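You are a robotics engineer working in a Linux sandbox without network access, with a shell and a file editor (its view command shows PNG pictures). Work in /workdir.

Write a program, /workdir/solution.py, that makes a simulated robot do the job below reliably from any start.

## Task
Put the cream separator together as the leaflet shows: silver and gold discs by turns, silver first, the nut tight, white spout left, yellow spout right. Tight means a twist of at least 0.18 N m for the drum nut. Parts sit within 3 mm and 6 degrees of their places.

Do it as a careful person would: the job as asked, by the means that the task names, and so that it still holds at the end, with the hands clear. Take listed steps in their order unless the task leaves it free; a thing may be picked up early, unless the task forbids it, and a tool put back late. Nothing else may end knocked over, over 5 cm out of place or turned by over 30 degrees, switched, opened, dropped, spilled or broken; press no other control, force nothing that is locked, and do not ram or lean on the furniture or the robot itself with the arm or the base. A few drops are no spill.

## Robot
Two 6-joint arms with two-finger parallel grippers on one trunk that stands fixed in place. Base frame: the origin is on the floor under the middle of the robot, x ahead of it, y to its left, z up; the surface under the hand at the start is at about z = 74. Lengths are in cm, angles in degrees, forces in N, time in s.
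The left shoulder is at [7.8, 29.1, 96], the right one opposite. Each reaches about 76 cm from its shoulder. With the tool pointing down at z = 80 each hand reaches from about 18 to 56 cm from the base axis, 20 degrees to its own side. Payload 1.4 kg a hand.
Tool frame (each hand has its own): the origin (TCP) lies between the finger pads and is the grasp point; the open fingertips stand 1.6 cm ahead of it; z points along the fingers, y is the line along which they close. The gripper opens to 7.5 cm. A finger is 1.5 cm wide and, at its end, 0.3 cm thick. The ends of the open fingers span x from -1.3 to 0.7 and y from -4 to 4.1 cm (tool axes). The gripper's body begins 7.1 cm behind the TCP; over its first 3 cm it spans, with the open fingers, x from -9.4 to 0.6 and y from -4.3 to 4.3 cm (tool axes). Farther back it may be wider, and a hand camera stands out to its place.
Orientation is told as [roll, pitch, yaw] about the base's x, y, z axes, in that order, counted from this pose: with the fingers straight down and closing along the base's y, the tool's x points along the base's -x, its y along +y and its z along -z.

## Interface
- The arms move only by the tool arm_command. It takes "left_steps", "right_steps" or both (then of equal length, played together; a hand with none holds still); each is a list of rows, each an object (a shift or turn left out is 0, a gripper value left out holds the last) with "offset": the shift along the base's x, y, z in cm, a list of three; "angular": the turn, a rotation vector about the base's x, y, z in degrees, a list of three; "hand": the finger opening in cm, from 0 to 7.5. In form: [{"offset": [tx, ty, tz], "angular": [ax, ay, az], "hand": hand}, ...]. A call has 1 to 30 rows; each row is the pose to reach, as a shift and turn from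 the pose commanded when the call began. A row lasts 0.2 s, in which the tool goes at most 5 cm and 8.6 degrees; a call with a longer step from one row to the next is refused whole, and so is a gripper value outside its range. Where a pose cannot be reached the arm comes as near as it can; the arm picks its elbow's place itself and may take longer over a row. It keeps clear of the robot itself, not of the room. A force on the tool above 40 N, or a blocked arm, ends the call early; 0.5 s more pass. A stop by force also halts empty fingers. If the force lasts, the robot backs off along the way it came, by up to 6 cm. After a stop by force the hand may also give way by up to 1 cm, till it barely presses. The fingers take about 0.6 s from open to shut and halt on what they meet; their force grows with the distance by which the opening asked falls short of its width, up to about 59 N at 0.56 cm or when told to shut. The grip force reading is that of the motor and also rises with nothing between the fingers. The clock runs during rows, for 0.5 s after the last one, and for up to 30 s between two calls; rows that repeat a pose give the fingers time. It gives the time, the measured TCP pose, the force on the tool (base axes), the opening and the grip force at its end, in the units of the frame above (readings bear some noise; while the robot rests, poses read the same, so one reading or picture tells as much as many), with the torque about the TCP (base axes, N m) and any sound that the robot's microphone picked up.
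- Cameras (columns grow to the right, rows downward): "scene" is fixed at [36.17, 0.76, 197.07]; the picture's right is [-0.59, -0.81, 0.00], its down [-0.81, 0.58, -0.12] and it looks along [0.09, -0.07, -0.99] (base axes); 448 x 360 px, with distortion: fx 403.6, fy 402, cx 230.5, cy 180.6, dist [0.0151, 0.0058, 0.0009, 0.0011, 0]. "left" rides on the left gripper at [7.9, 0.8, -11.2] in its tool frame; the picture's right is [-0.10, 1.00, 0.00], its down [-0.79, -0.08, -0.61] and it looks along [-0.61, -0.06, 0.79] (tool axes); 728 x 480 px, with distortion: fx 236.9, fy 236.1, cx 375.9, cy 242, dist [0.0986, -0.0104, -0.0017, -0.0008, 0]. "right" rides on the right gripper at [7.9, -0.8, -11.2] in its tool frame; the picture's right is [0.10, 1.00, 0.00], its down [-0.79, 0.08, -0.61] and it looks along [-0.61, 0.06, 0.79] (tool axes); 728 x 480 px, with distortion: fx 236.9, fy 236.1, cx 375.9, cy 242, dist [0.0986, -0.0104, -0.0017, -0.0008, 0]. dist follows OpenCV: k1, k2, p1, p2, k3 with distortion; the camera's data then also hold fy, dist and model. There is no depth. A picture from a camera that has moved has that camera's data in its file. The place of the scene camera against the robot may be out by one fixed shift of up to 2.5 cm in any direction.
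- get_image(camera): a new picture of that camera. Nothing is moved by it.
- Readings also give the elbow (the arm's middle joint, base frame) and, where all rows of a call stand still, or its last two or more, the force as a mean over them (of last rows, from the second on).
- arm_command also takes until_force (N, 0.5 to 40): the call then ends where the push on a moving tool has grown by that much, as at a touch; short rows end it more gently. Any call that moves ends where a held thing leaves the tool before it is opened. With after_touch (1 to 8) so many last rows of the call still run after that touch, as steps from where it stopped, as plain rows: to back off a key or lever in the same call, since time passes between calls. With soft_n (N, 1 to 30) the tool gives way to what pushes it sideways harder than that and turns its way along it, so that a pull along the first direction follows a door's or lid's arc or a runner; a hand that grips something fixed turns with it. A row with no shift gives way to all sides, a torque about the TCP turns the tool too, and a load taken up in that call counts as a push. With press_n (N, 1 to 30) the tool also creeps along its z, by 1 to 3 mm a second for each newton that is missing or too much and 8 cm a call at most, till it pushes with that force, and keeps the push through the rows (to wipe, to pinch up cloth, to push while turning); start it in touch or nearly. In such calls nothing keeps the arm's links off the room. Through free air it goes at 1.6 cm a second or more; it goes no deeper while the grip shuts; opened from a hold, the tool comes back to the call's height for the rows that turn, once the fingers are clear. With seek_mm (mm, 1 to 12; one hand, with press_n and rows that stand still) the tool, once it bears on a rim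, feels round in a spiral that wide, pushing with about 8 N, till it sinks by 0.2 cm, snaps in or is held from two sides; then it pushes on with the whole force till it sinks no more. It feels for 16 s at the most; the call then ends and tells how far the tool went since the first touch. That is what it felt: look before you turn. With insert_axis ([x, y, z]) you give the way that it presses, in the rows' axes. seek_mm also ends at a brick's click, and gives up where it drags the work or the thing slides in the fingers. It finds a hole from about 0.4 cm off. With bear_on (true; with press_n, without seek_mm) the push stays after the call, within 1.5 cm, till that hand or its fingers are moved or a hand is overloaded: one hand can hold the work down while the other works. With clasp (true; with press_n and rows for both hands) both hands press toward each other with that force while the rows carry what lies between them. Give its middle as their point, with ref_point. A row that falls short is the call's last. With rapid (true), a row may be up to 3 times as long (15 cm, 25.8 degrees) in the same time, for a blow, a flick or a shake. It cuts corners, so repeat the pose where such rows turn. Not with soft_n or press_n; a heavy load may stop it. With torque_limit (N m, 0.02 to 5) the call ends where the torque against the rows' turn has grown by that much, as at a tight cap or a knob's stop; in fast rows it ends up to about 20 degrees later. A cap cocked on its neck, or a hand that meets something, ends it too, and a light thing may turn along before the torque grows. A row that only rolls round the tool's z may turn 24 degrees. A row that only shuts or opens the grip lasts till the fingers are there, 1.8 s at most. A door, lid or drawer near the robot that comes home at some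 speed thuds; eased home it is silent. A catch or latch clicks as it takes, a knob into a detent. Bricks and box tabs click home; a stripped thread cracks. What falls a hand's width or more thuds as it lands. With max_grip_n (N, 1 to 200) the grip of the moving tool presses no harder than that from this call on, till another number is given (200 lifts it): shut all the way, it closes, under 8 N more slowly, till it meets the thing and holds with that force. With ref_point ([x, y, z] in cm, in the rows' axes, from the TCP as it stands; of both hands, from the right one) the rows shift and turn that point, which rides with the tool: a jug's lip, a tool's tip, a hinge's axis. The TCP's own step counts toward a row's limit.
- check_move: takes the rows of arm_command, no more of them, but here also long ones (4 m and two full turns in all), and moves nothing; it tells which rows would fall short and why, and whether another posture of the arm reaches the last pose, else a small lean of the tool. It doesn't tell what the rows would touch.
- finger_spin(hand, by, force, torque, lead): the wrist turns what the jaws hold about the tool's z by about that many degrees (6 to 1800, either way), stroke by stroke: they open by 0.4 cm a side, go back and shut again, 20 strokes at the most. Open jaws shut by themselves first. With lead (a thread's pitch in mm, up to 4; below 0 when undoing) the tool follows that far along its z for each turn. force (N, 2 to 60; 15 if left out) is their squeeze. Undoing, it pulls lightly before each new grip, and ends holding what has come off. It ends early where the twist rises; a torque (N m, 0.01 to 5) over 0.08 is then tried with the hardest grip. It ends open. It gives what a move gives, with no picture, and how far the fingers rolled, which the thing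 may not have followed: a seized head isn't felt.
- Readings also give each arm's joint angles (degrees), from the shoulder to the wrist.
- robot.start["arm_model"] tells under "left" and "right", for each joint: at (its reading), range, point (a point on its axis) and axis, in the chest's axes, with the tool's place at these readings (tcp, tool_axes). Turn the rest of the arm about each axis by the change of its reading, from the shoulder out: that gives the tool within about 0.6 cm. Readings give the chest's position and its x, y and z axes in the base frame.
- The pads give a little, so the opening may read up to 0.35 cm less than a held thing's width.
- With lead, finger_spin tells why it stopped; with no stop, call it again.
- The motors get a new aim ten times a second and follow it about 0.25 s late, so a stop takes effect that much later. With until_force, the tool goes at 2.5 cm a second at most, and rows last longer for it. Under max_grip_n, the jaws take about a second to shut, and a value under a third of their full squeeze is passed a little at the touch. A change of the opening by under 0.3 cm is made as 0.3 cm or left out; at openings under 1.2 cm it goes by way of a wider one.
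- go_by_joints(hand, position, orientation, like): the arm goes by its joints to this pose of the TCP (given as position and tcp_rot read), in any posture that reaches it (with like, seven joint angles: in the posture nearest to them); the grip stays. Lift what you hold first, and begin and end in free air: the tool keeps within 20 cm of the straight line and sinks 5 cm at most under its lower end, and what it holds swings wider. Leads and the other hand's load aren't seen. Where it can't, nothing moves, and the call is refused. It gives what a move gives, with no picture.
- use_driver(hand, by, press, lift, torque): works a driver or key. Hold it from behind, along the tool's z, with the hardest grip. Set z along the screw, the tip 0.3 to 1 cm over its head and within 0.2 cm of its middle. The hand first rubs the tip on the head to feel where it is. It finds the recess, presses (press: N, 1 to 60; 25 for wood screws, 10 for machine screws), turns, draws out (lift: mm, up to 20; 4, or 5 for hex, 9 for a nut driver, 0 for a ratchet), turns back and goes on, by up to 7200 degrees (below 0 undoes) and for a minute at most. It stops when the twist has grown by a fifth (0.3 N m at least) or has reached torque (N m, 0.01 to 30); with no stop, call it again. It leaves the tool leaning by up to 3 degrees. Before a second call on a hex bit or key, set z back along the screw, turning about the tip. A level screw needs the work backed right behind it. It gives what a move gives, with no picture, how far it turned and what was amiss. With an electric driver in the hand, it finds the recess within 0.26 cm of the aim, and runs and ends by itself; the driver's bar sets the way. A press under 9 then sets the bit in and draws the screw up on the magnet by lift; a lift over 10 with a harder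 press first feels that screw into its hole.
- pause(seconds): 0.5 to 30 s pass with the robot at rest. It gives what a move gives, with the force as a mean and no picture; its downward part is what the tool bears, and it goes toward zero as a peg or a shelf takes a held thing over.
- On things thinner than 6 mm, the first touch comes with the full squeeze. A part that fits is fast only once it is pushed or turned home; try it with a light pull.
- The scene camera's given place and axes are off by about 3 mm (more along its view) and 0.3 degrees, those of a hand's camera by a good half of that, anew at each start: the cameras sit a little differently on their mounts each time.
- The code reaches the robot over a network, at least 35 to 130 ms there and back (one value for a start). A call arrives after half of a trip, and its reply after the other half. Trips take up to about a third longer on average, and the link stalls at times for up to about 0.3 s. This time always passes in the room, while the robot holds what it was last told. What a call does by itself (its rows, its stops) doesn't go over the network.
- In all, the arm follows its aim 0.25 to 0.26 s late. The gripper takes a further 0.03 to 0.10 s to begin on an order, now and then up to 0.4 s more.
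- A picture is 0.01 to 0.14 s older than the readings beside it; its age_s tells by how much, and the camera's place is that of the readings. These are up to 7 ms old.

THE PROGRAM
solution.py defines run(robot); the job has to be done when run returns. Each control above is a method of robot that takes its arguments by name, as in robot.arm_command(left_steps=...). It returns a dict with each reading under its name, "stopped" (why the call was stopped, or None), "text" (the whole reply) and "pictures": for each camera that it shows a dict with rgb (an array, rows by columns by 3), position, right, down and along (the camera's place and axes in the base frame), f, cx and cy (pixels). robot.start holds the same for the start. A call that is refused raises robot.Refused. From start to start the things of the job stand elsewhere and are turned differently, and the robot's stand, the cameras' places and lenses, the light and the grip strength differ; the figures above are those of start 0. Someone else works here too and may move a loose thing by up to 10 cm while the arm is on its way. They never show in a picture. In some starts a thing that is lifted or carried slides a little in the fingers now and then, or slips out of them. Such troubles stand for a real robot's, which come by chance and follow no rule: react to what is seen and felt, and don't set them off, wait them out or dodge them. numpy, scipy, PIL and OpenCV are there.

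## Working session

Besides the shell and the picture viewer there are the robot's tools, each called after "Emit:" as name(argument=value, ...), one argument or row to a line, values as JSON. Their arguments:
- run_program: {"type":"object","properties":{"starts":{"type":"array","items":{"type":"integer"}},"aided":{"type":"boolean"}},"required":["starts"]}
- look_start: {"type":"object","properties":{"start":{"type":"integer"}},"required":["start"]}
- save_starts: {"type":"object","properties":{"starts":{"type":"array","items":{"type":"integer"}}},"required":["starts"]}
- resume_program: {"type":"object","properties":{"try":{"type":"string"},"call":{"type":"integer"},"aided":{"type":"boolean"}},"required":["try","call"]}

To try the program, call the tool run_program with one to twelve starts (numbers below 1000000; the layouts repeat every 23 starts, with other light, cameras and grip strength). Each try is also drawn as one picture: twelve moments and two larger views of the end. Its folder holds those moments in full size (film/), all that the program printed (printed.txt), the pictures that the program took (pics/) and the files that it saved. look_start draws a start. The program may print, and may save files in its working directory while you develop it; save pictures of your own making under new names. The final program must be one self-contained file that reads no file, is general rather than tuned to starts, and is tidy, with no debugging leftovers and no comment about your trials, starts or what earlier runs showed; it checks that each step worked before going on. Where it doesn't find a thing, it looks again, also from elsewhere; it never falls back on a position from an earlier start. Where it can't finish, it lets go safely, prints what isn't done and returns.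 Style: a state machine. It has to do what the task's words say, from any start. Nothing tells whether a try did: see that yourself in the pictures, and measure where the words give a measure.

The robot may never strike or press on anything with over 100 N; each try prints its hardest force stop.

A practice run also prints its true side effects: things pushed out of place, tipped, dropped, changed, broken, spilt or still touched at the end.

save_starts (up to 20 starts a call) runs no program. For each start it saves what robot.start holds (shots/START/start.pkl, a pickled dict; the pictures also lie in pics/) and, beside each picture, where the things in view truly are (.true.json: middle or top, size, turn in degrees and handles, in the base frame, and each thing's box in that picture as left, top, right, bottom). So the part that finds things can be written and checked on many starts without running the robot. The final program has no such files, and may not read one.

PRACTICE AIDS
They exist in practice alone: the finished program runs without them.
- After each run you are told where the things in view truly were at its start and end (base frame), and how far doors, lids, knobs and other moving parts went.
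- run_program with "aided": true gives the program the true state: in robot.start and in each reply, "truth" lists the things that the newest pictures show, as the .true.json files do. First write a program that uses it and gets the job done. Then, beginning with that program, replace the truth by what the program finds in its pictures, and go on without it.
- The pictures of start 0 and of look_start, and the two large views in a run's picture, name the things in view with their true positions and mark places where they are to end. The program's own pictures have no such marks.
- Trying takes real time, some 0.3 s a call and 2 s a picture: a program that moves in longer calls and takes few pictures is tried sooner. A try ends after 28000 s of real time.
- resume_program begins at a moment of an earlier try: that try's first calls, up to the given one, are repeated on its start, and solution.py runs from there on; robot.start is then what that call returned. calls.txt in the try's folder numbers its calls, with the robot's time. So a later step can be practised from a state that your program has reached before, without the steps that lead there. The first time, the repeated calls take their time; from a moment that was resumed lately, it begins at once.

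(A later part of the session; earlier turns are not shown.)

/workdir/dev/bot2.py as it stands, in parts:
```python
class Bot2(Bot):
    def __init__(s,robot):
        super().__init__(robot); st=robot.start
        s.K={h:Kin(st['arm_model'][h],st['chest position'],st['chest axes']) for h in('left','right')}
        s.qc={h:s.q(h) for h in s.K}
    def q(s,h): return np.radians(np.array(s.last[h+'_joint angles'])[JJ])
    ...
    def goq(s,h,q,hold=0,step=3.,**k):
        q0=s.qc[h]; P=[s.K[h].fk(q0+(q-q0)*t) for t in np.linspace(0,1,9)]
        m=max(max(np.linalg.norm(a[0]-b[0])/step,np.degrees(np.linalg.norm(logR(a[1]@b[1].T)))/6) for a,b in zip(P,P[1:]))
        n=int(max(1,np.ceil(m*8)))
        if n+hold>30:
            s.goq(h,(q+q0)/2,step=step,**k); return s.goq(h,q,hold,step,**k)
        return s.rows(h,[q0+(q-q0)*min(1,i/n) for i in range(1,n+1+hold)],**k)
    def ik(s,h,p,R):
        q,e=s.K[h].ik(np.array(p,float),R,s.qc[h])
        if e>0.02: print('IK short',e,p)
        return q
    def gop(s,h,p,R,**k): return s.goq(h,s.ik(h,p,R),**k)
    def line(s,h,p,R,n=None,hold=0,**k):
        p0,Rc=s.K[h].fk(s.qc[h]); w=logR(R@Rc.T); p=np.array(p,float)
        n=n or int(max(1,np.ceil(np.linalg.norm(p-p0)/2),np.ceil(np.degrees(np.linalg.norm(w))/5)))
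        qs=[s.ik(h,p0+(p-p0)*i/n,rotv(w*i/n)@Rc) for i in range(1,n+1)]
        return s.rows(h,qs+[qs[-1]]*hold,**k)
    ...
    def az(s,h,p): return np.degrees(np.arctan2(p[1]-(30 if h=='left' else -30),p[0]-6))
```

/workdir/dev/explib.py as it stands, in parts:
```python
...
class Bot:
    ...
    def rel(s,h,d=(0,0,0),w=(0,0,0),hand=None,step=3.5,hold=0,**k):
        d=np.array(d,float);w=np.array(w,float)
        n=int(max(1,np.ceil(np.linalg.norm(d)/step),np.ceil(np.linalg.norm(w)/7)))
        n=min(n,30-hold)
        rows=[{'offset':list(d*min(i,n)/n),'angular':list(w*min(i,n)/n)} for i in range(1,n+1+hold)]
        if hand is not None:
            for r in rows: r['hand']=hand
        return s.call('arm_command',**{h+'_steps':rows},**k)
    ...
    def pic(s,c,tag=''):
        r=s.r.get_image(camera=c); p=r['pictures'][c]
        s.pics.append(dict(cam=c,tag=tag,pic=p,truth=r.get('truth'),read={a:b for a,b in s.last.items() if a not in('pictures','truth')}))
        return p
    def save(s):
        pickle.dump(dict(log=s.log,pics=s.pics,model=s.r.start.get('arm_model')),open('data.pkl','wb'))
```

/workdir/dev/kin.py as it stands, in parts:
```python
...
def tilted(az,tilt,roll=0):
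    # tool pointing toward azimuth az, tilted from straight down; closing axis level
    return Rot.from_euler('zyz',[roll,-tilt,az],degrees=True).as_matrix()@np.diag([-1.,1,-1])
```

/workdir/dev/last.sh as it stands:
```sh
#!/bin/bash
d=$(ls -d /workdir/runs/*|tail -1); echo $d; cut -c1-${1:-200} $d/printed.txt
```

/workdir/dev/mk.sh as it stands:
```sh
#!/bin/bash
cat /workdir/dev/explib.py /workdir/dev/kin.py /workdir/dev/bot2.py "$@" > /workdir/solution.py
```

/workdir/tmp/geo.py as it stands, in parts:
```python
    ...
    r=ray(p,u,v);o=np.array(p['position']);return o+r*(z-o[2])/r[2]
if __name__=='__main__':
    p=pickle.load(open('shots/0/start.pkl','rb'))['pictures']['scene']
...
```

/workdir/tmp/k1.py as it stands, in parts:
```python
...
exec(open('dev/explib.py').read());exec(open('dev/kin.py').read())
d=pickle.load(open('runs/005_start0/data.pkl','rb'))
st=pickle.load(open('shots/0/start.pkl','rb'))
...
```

View /workdir/tmp/a.png

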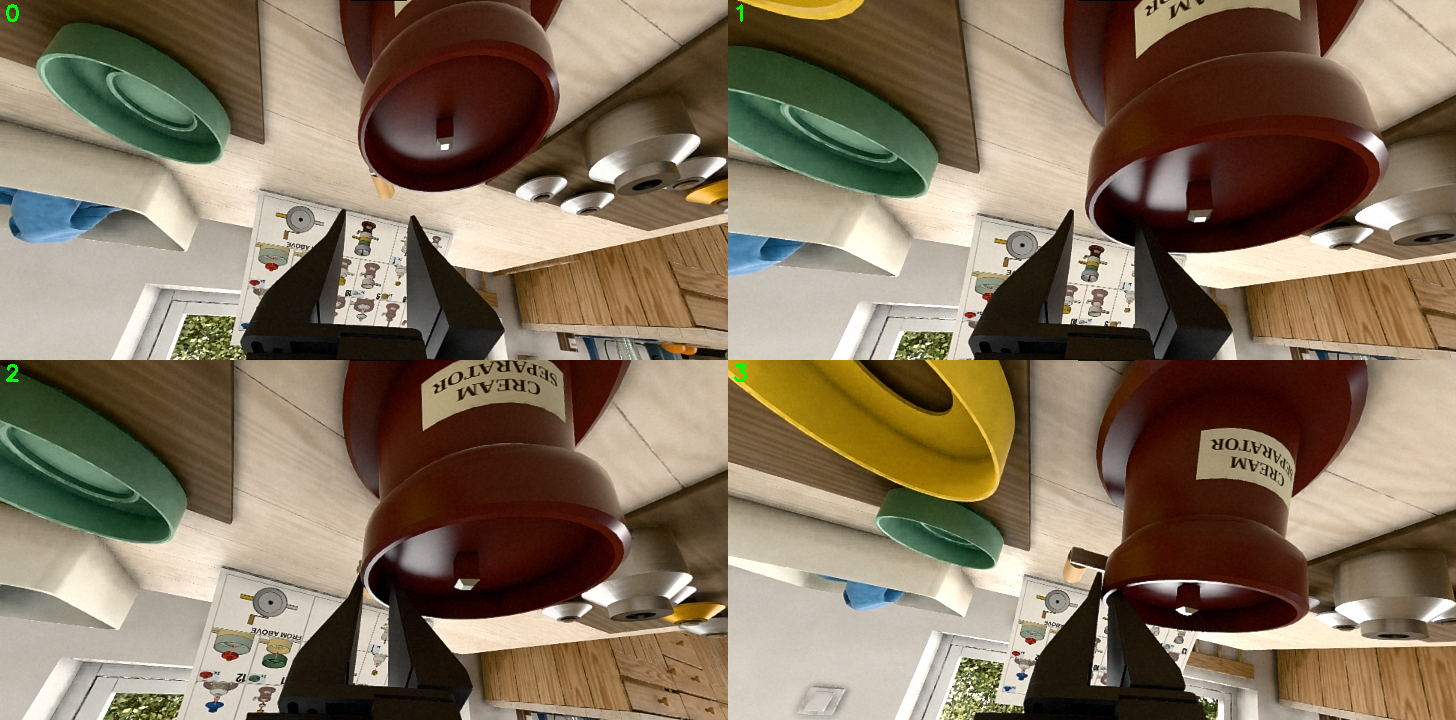

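```bash
cd /workdir; cat > dev/e3.py <<'E'
def run(robot):
    b=Bot2(robot); rng=np.random.default_rng(1)
    def view(h,p,t,daz=0,roll=0):
        R=tilted(b.az(h,p)+daz,t,roll); q,e=b.K[h].ik(np.array(p,float),R,b.qc[h])
        if e>0.02 or abs(q[3])>1.5: print('skip',h,p,t); return
        b.goq(h,q,hold=3); b.pic(h)
    b.gop('right',[30,-45,100],tilted(-20,10))
    h='left'
    for a in [([50,30,98],25),([56,30,92],30,0,30),([56,30,92],30,0,-30),([45,32,92],5),([42,35,86],0),([50,36,84],15),([54,36,83],45),([60,26,84],35),([50,38,86],30,50),([50,24,90],30,-40),([42,40,90],25,0,60),([42,28,95],10,0,-60),([38,25,100],5),([52,40,100],45),([60,15,95],45),([58,15,88],35),([48,14,92],15),([45,15,90],40),([38,36,81],10),([40,38,80],45),([34,22,84],10),([36,20,82],35),([58,-5,100],55),([55,0,92],45),([55,0,86],60),([45,5,100],25),([35,5,98],10),([35,35,100],10)]:
        view(h,*a)
    for w in (6,4.5,3,1.5,0,7.5):
        b.rel(h,hand=w,hold=4); b.pic(h,'finger')
    h='right'
    for a in [([48,-40,98],25),([56,-35,92],30,0,30),([56,-35,92],30,0,-30),([45,-32,92],5),([56,-30,86],25),([56,-30,86],55),([68,-31,86],55),([70,-31,82],65),([50,-30,90],30,50),([50,-45,92],30,-40),([44,-52,88],10),([44,-54,86],40),([42,-30,90],25,0,60),([42,-28,95],10,0,-60),([45,-28,88],15),([44,-27,82],40),([43,-36,92],15),([46,-38,90],50),([62,-56,96],55),([60,-55,90],45),([55,-15,100],40),([60,-8,94],40),([58,-8,92],60),([52,-13,84],50),([45,-5,100],25),([35,-5,98],10),([50,-12,98],30)]:
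        view(h,*a)
    for w in (6,4.5,3,1.5,0,7.5):
        b.rel(h,hand=w,hold=4); b.pic(h,'finger')
    b.save()
E
dev/mk.sh dev/e3.py
```

```text
(no output)
```

Emit:
run_program(
  starts=[0,2,10],
)

```text
start 0: the program ran to its end; ended at 187 s after 135 calls; force stops 0; side effects: none; picture: runs/007_start0/film.png
truly, at the start (base frame, cm): cream separator stand middle [55.5, -7.3, 79.9], turned -55.0 degrees; drum foot middle [42.2, 14.5, 79.6], turned -104.0 degrees; silver cone disc middle [45.4, 33.7, 76.9], turned -89.0 degrees; gold cone disc middle [36.5, 42.2, 76.9], turned -89.0 degrees; silver cone disc middle [62.6, 14.8, 76.9], turned -89.0 degrees; gold cone disc middle [54.1, 33.9, 76.9], turned -89.0 degrees; silver cone disc middle [53.9, 42.6, 76.9], turned -89.0 degrees; gold cone disc middle [45.6, 25.0, 76.9], turned -89.0 degrees; silver cone disc middle [62.4, 23.8, 76.9], turned -89.0 degrees; gold cone disc middle [45.2, 42.4, 76.9], turned -89.0 degrees; silver cone disc middle [54.3, 25.2, 76.9], turned -89.0 degrees; blue neck disc middle [31.0, 21.7, 76.0], turned -44.0 degrees; drum hood middle [53.1, 13.4, 78.4], turned 119.0 degrees; white milk spout middle [39.6, -48.8, 77.6], turned -90.0 degrees; yellow cream spout middle [51.7, -32.0, 77.1], turned -90.0 degrees; float chamber middle [70.2, -30.7, 76.8], turned -22.0 degrees
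truly, at the end (base frame, cm): cream separator stand middle [55.5, -7.3, 79.9], turned -55.0 degrees; drum foot middle [42.2, 14.5, 79.6], turned -104.0 degrees; silver cone disc middle [45.4, 33.7, 76.9], turned -89.0 degrees; gold cone disc middle [36.4, 42.3, 76.9], turned -55.0 degrees; silver cone disc middle [62.6, 14.8, 76.9], turned -89.0 degrees; gold cone disc middle [54.1, 33.9, 76.9], turned -89.0 degrees; silver cone disc middle [53.9, 42.6, 76.9], turned -89.0 degrees; gold cone disc middle [45.6, 25.0, 76.9], turned -89.0 degrees; silver cone disc middle [62.4, 23.8, 76.9], turned -89.0 degrees; gold cone disc middle [45.2, 42.4, 76.9], turned -89.0 degrees; silver cone disc middle [54.3, 25.2, 76.9], turned -89.0 degrees; blue neck disc middle [31.0, 21.7, 76.0], turned -44.0 degrees; drum hood middle [53.1, 13.4, 78.4], turned 119.0 degrees; white milk spout middle [39.6, -48.8, 77.6], turned -90.0 degrees; yellow cream spout middle [56.2, -37.1, 77.1], turned -91.0 degrees; float chamber middle [70.2, -30.7, 76.8], turned -22.0 degrees

start 2: the program ran to its end; ended at 190 s after 135 calls; force stops 1, the hardest at 40 N; side effects: none; picture: runs/007_start2/film.png
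truly, at the start (base frame, cm): cream separator stand middle [57.7, -6.7, 79.9], turned -66.0 degrees; drum foot middle [39.2, 10.4, 79.6], turned -76.0 degrees; silver cone disc middle [46.4, 32.8, 76.9], turned -88.0 degrees; gold cone disc middle [37.4, 41.2, 76.9], turned -88.0 degrees; silver cone disc middle [63.9, 14.0, 76.9], turned -88.0 degrees; gold cone disc middle [55.1, 33.1, 76.9], turned -88.0 degrees; silver cone disc middle [54.8, 41.7, 76.9], turned -88.0 degrees; gold cone disc middle [46.7, 24.1, 76.9], turned -88.0 degrees; silver cone disc middle [63.5, 23.0, 76.9], turned -88.0 degrees; gold cone disc middle [46.1, 41.5, 76.9], turned -88.0 degrees; silver cone disc middle [55.4, 24.4, 76.9], turned -88.0 degrees; blue neck disc middle [36.4, 25.7, 76.2], turned -48.0 degrees; drum hood middle [51.6, 15.6, 78.4], turned -53.0 degrees; white milk spout middle [39.1, -53.1, 77.6], turned 22.0 degrees; yellow cream spout middle [51.7, -31.6, 77.1], turned -89.0 degrees; float chamber middle [69.9, -32.1, 76.8], turned -130.0 degrees
truly, at the end (base frame, cm): cream separator stand middle [57.7, -6.7, 79.9], turned -66.0 degrees; drum foot middle [39.3, 10.9, 79.6], turned -77.0 degrees; silver cone disc middle [47.0, 33.2, 76.9], turned -89.0 degrees; gold cone disc middle [38.3, 41.8, 76.9], turned -89.0 degrees; silver cone disc middle [64.0, 14.1, 76.9], turned -89.0 degrees; gold cone disc middle [55.7, 33.3, 76.9], turned -89.0 degrees; silver cone disc middle [55.5, 42.0, 76.9], turned -89.0 degrees; gold cone disc middle [47.1, 24.5, 76.9], turned -89.0 degrees; silver cone disc middle [63.9, 23.1, 76.9], turned -89.0 degrees; gold cone disc middle [46.8, 41.9, 76.9], turned -89.0 degrees; silver cone disc middle [55.8, 24.6, 76.9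], turned -89.0 degrees; blue neck disc middle [36.9, 26.3, 76.2], turned -50.0 degrees; drum hood middle [51.8, 15.9, 78.4], turned -55.0 degrees; white milk spout middle [39.1, -53.1, 77.6], turned 22.0 degrees; yellow cream spout middle [52.3, -31.8, 77.1], turned -89.0 degrees; float chamber middle [69.9, -32.1, 76.8], turned -130.0 degrees

start 10: the program ran to its end; ended at 186 s after 135 calls; force stops 0; side effects: none; picture: runs/007_start10/film.png
truly, at the start (base frame, cm): cream separator stand middle [54.4, 1.9, 79.9], turned -78.0 degrees; drum foot middle [36.9, 17.8, 79.6], turned 138.0 degrees; silver cone disc middle [42.1, 41.8, 76.9], turned -92.0 degrees; gold cone disc middle [33.7, 50.7, 76.9], turned -92.0 degrees; silver cone disc middle [58.4, 22.0, 76.9], turned -92.0 degrees; gold cone disc middle [50.8, 41.5, 76.9], turned -92.0 degrees; silver cone disc middle [51.0, 50.2, 76.9], turned -92.0 degrees; gold cone disc middle [41.9, 33.1, 76.9], turned -92.0 degrees; silver cone disc middle [58.6, 31.0, 76.9], turned -92.0 degrees; gold cone disc middle [42.4, 50.5, 76.9], turned -92.0 degrees; silver cone disc middle [50.6, 32.8, 76.9], turned -92.0 degrees; blue neck disc middle [32.3, 31.4, 76.2], turned -88.0 degrees; drum hood middle [49.4, 20.6, 78.4], turned 59.0 degrees; white milk spout middle [32.3, -45.2, 77.6], turned -89.0 degrees; yellow cream spout middle [44.1, -28.2, 77.1], turned -89.0 degrees; float chamber middle [65.0, -26.6, 76.8], turned 62.0 degrees
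truly, at the end (base frame, cm): cream separator stand middle [54.4, 1.9, 79.9], turned -78.0 degrees; drum foot middle [37.8, 17.4, 79.6], turned 138.0 degrees; silver cone disc middle [43.0, 41.4, 76.9], turned -92.0 degrees; gold cone disc middle [34.6, 50.3, 76.9], turned -92.0 degrees; silver cone disc middle [59.2, 21.6, 76.9], turned -92.0 degrees; gold cone disc middle [51.7, 41.1, 76.9], turned -92.0 degrees; silver cone disc middle [51.9, 49.8, 76.9], turned -92.0 degrees; gold cone disc middle [42.7, 32.6, 77.4], turned -41.0 degrees; silver cone disc middle [59.5, 30.5, 76.9], turned -92.0 degrees; gold cone disc middle [43.3, 50.0, 76.9], turned -92.0 degrees; silver cone disc middle [51.4, 32.4, 76.9], turned -92.0 degrees; blue neck disc middle [33.2, 31.1, 76.2], turned -89.0 degrees; drum hood middle [50.3, 20.1, 78.4], turned 59.0 degrees; white milk spout middle [32.3, -45.2, 77.6], turned -89.0 degrees; yellow cream spout middle [44.1, -28.2, 77.1], turned -89.0 degrees; float chamber middle [65.0, -26.6, 76.8], turned 62.0 degrees
```

```bash
cd /workdir; ls runs; dev/last.sh; python3 -c "import torch" ; python3 -c "import sklearn"; python3 -c "import numba"; python3 -c "import matplotlib"; which gcc; python3 -c "import cv2,scipy,numpy;print(cv2.__version__,scipy.__version__,numpy.__version__)"
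```

```text
002_start1
004_start0
005_start0
006_start0
007_start0
007_start10
007_start2
/workdir/runs/007_start2
4.12.0 1.16.1 2.3.5Traceback (most recent call last):
  File "<string>", line 1, in <module>
    import torch
ModuleNotFoundError: No module named 'torch'
Traceback (most recent call last):
  File "<string>", line 1, in <module>
    import sklearn
ModuleNotFoundError: No module named 'sklearn'
Traceback (most recent call last):
  File "<string>", line 1, in <module>
    import numba
ModuleNotFoundError: No module named 'numba'
Traceback (most recent call last):
  File "<string>", line 1, in <module>
    import matplotlib
ModuleNotFoundError: No module named 'matplotlib'
which: no gcc in (/usr/local/sbin:/usr/local/bin:/usr/sbin:/usr/bin:/sbin:/bin)
```

```bash
cd /workdir; cat > dev/crop.py <<'E'
import sys,pickle,cv2,numpy as np
# crop.py run size  idx:x,y,z,rad ...   -> perspective-corrected crops aimed at a 3D point, upright
def aimed(p,X,rad,S):
    C=np.array(p['position']);d=np.array(X)-C;D=np.linalg.norm(d);z=d/D
    x=np.cross(z,[0,0,1.]);x/=np.linalg.norm(x);y=np.cross(z,x)
    g=(np.arange(S)-S/2+.5)/(S/2)*rad/D;u,v=np.meshgrid(g,g)
    r=z+u[...,None]*x+v[...,None]*y
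    c=r@np.array([p['right'],p['down'],p['along']]).T
    K=np.array([[p['f'],0,p['cx']],[0,p['fy'],p['cy']],[0,0,1]])
    m=cv2.projectPoints(c.reshape(-1,3),np.zeros(3),np.zeros(3),K,np.array(p['dist'],float))[0].reshape(S,S,2).astype(np.float32)
    return cv2.remap(p['rgb'][:,:,::-1].copy(),m[...,0],m[...,1],cv2.INTER_CUBIC)
if __name__=='__main__':
    d=pickle.load(open(sys.argv[1]+'/data.pkl','rb'));S=int(sys.argv[2]);ims=[]
    for a in sys.argv[3:]:
        i,v=a.split(':');v=[float(x) for x in v.split(',')]
        im=aimed(d['pics'][int(i)]['pic'],v[:3],v[3],S)
        im=(255*(im/255.)**0.7).astype(np.uint8)
        cv2.putText(im,i,(5,20),0,0.7,(0,255,0),2);ims.append(im)
    cols=min(len(ims),1800//S)
    while len(ims)%cols: ims.append(ims[0]*0)
    cv2.imwrite('/workdir/tmp/a.png',np.vstack([np.hstack(ims[i:i+cols]) for i in range(0,len(ims),cols)]))
E
python3 -c "
import pickle
d=pickle.load(open('runs/007_start0/data.pkl','rb'))
print([(i,p['cam'][0],*[round(x) for x in p['pic']['position']]) for i,p in enumerate(d['pics'])])"
python3 dev/crop.py runs/007_start0 440 6:53.5,34,77,4 9:42.2,14.5,80,7 21:42.2,14.5,80,7 15:42.2,14.5,80,7 17:53.1,13.4,78.4,6 15:53.1,13.4,78.4,6 18:36.5,36,76,3 19:36.5,36,76,3 20:31,21.7,76,4.5 21:31,21.7,76,4.5 23:55.5,-7.3,80,12 22:55.5,-7.3,80,14
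```

```text
[(0, 'l', 38, 31, 105), (1, 'l', 44, 27, 98), (2, 'l', 45, 35, 98), (3, 'l', 36, 32, 102), (4, 'l', 34, 35, 97), (5, 'l', 39, 35, 93), (6, 'l', 40, 35, 85), (7, 'l', 47, 28, 89), (8, 'l', 43, 28, 91), (9, 'l', 42, 34, 95), (10, 'l', 35, 31, 98), (11, 'l', 37, 35, 105), (12, 'l', 30, 27, 110), (13, 'l', 38, 38, 102), (14, 'l', 47, 20, 97), (15, 'l', 46, 20, 93), (16, 'l', 39, 19, 100), (17, 'l', 33, 21, 93), (18, 'l', 28, 35, 90), (19, 'l', 27, 36, 82), (20, 'l', 25, 26, 94), (21, 'l', 24, 25, 87), (22, 'l', 47, 3, 100), (23, 'l', 44, 8, 94), (24, 'l', 43, 8, 84), (25, 'l', 36, 12, 106), (26, 'l', 28, 12, 107), (27, 'l', 25, 34, 110), (28, 'l', 25, 34, 110), (29, 'l', 25, 34, 110), (30, 'l', 25, 34, 110), (31, 'l', 25, 34, 110), (32, 'l', 25, 34, 110), (33, 'l', 25, 34, 110), (34, 'r', 36, -38, 105), (35, 'r', 44, -38, 99), (36, 'r', 44, -31, 98), (37, 'r', 36, -32, 102), (38, 'r', 44, -31, 93), (39, 'r', 42, -31, 86), (40, 'r', 54, -32, 86), (41, 'r', 56, -32, 80), (42, 'r', 43, -40, 96), (43, 'r', 43, -35, 98), (44, 'r', 35, -48, 98), (45, 'r', 32, -47, 89), (46, 'r', 34, -37, 99), (47, 'r', 35, -22, 105), (48, 'r', 35, -29, 97), (49, 'r', 31, -29, 85), (50, 'r', 33, -35, 101), (51, 'r', 32, -36, 91), (52, 'r', 49, -51, 96), (53, 'r', 48, -50, 93), (54, 'r', 43, -20, 103), (55, 'r', 48, -14, 98), (56, 'r', 46, -14, 91), (57, 'r', 40, -18, 85), (58, 'r', 36, -12, 107), (59, 'r', 28, -12, 108), (60, 'r', 38, -18, 104), (61, 'r', 38, -18, 104), (62, 'r', 38, -17, 104), (63, 'r', 39, -17, 104), (64, 'r', 39, -17, 104), (65, 'r', 39, -17, 104), (66, 'r', 39, -17, 104)]
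```

View /workdir/tmp/a.png

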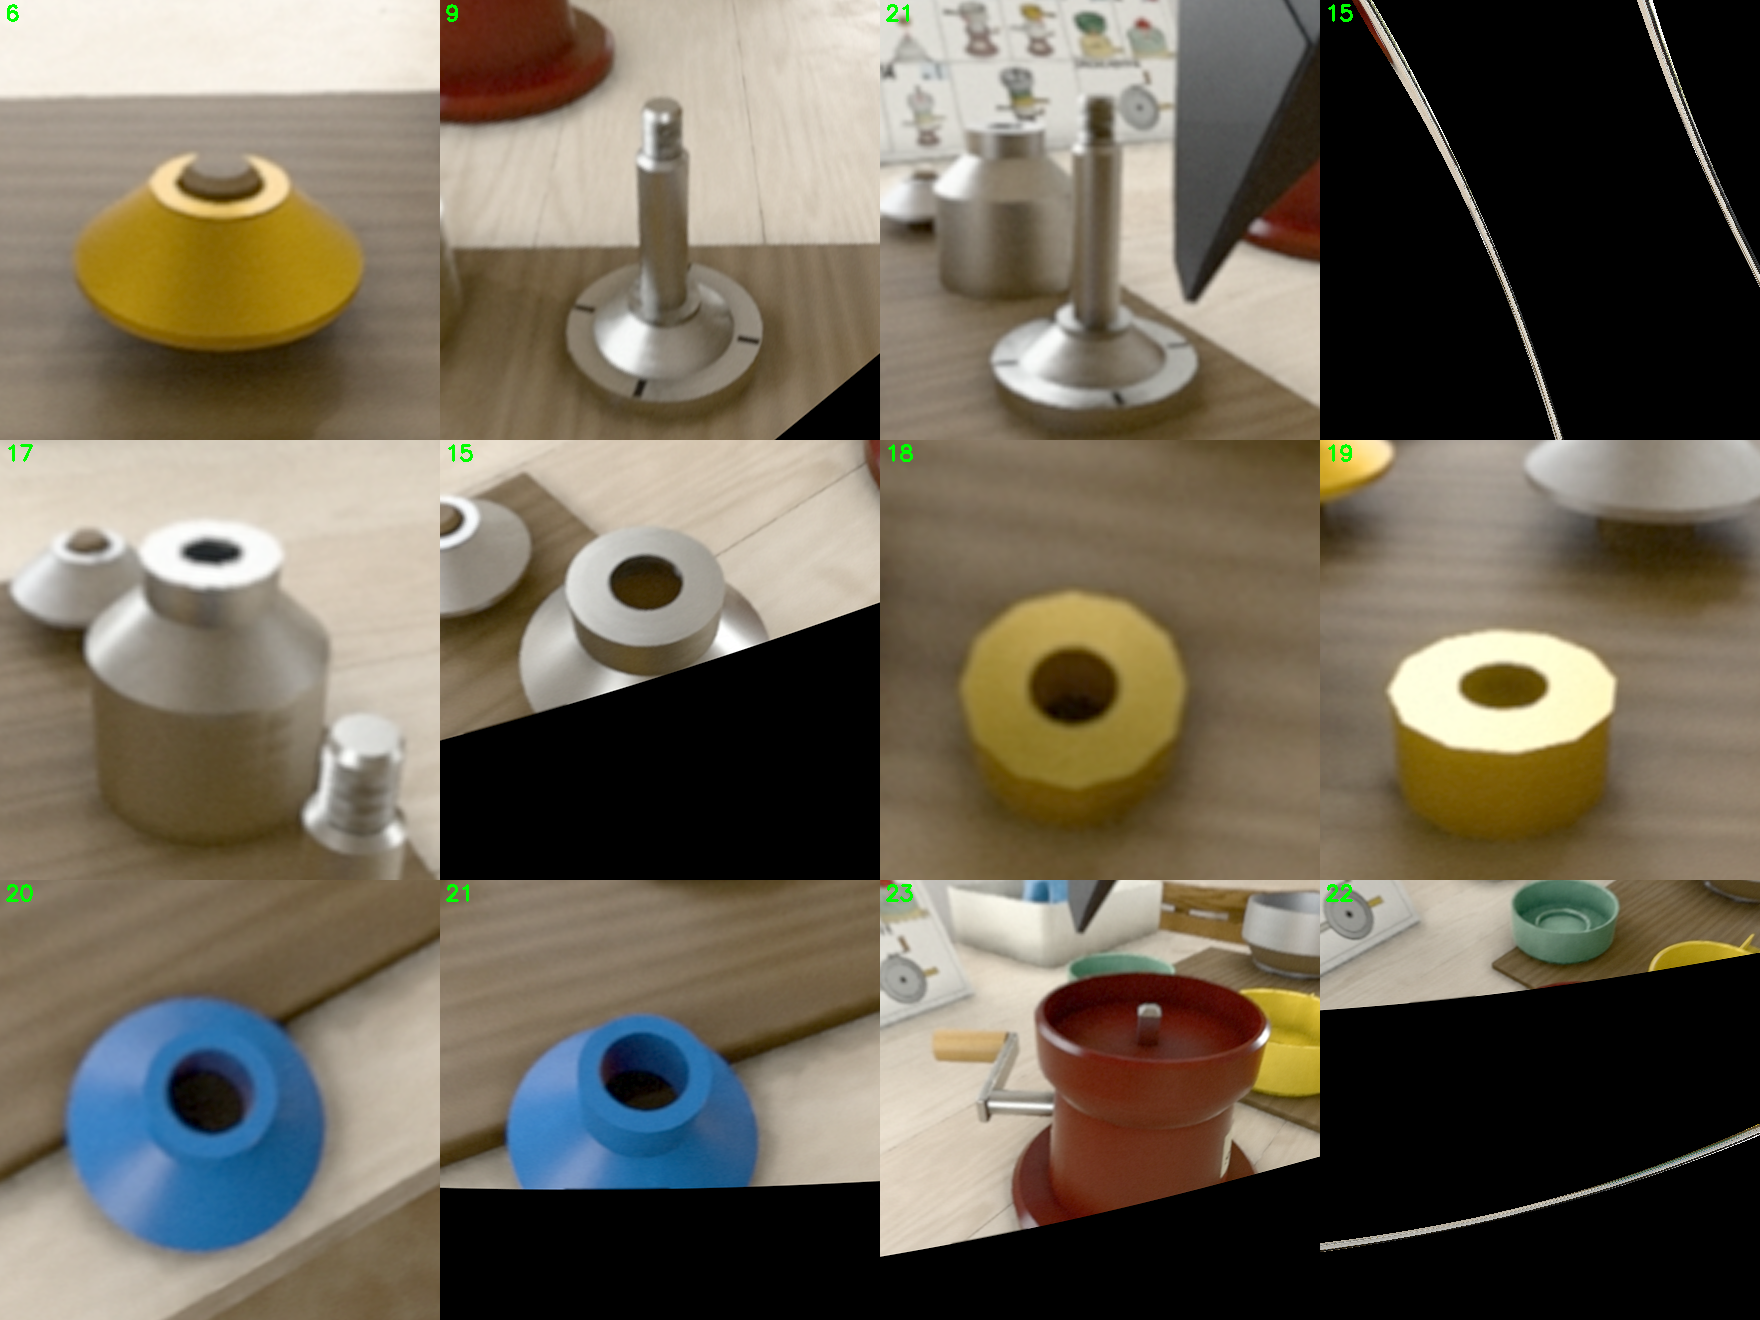

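```bash
cd /workdir; python3 dev/crop.py runs/007_start0 440 39:51.7,-28.2,77,8 49:51.7,-28.2,77,9 44:39.6,-52.6,77,8 45:39.6,-52.6,77,9 40:70.2,-30.7,76.8,8 41:70.2,-30.7,76.8,8 49:40.9,-27.2,76,4.5 48:40.9,-27.2,76,4.5 49:40.8,-35.7,79,7 53:59.5,-57,79,11 39:59.5,-57,79,11 57:55.5,-7.3,80,10
```

```text
(no output)
```

View /workdir/tmp/a.png

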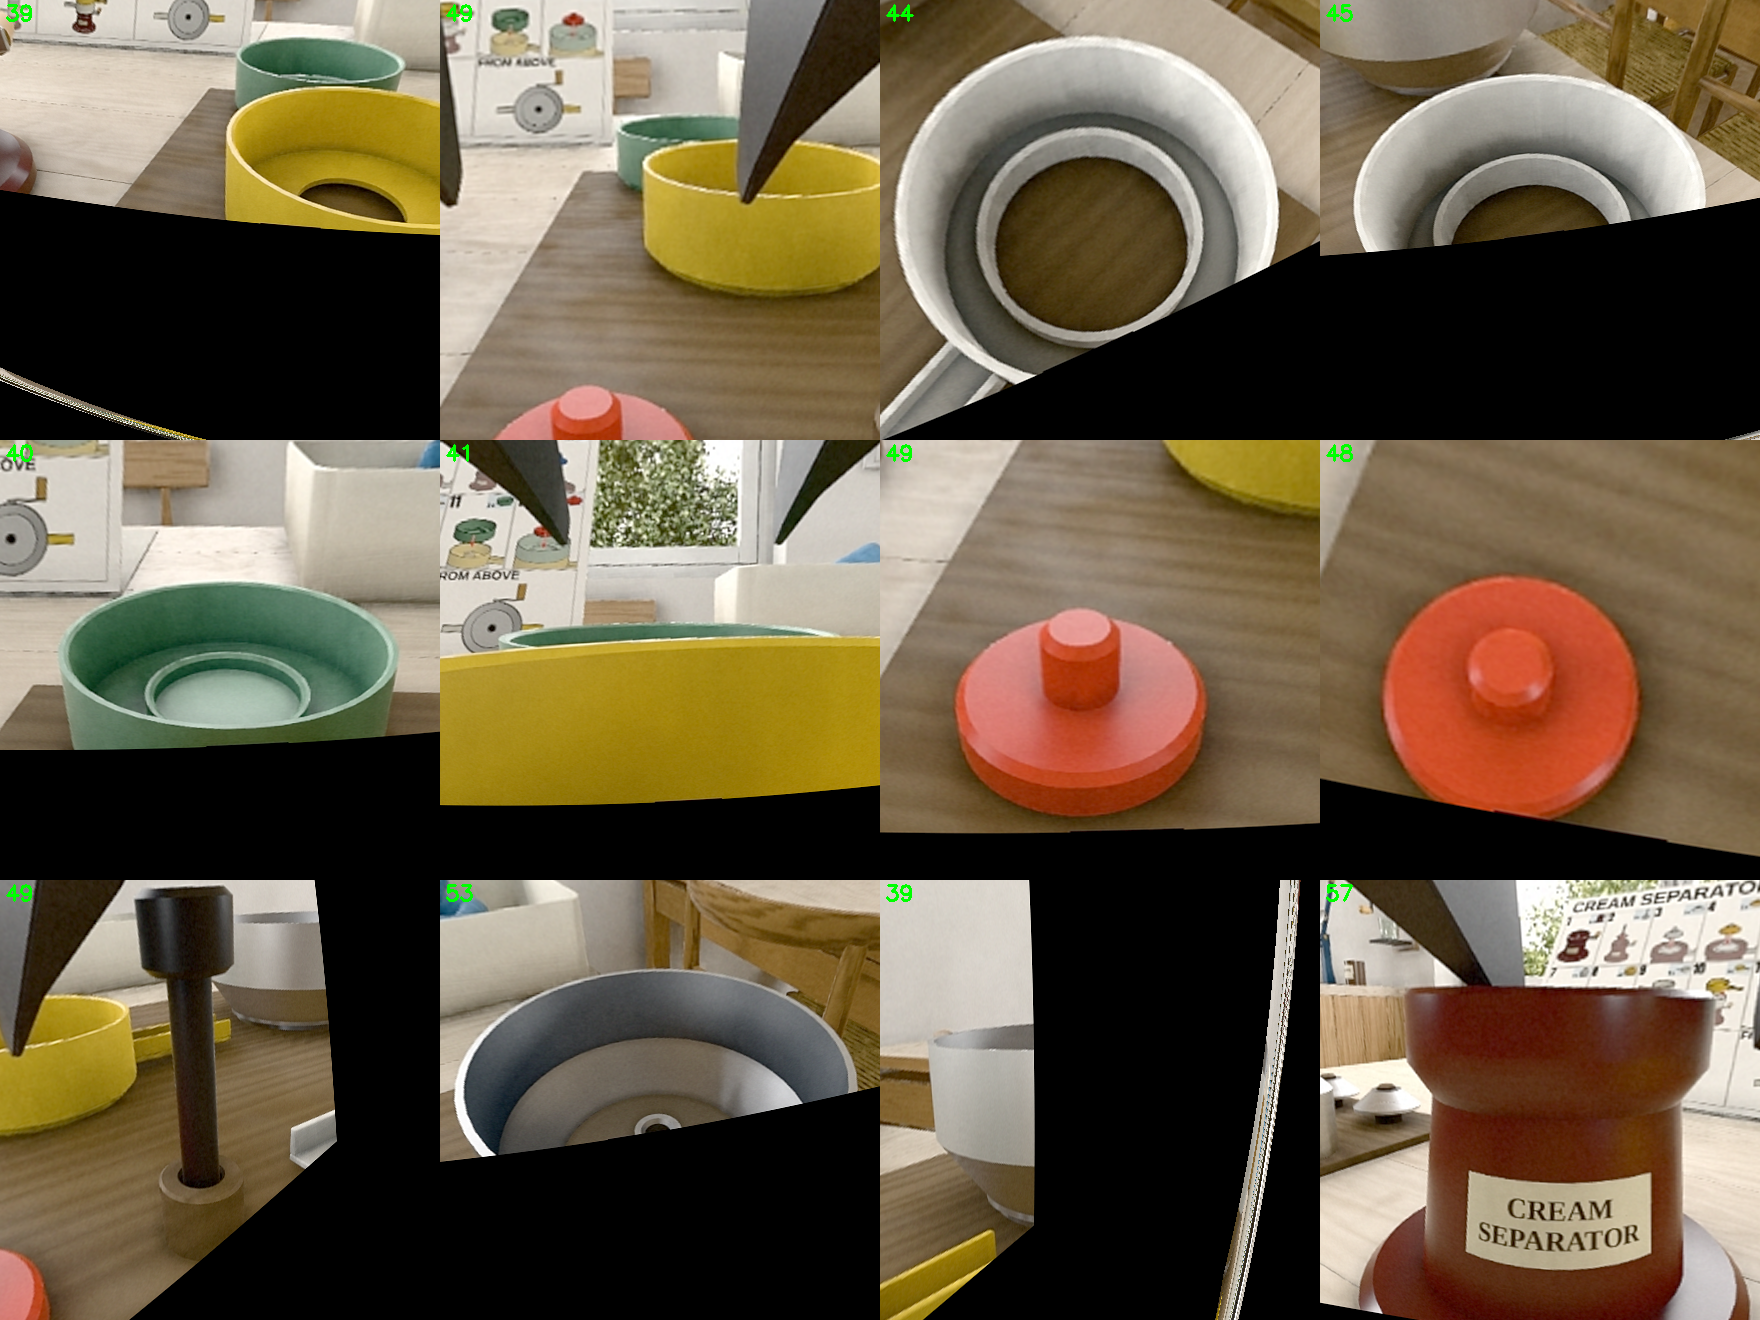

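```bash
cd /workdir; python3 - <<'E'
import pickle,cv2,numpy as np
d=pickle.load(open('runs/007_start10/data.pkl','rb'))
ims=[]
for i in (33,32,66,65):
    p=d['pics'][i];print(p['read'][p['cam']+'_grip_width'])
    im=p['pic']['rgb'][180:480,150:630,::-1]
    im=cv2.resize((255*(im/255.)**0.55).astype(np.uint8),None,fx=1.8,fy=1.8,interpolation=cv2.INTER_CUBIC)
    for x in range(150,630,50): cv2.putText(im,str(x),(int((x-150)*1.8),12),0,0.4,(0,255,0),1);cv2.line(im,(int((x-150)*1.8),0),(int((x-150)*1.8),20),(0,255,0))
    for y in range(200,480,50): cv2.putText(im,str(y),(0,int((y-180)*1.8)),0,0.4,(0,255,0),1);cv2.line(im,(0,int((y-180)*1.8)),(20,int((y-180)*1.8)),(0,255,0))
    ims.append(im)
cv2.imwrite('tmp/a.png',np.vstack([np.hstack(ims[:2]),np.hstack(ims[2:])]))
E
```

```text
7.5
0.0
7.5
0.0
```

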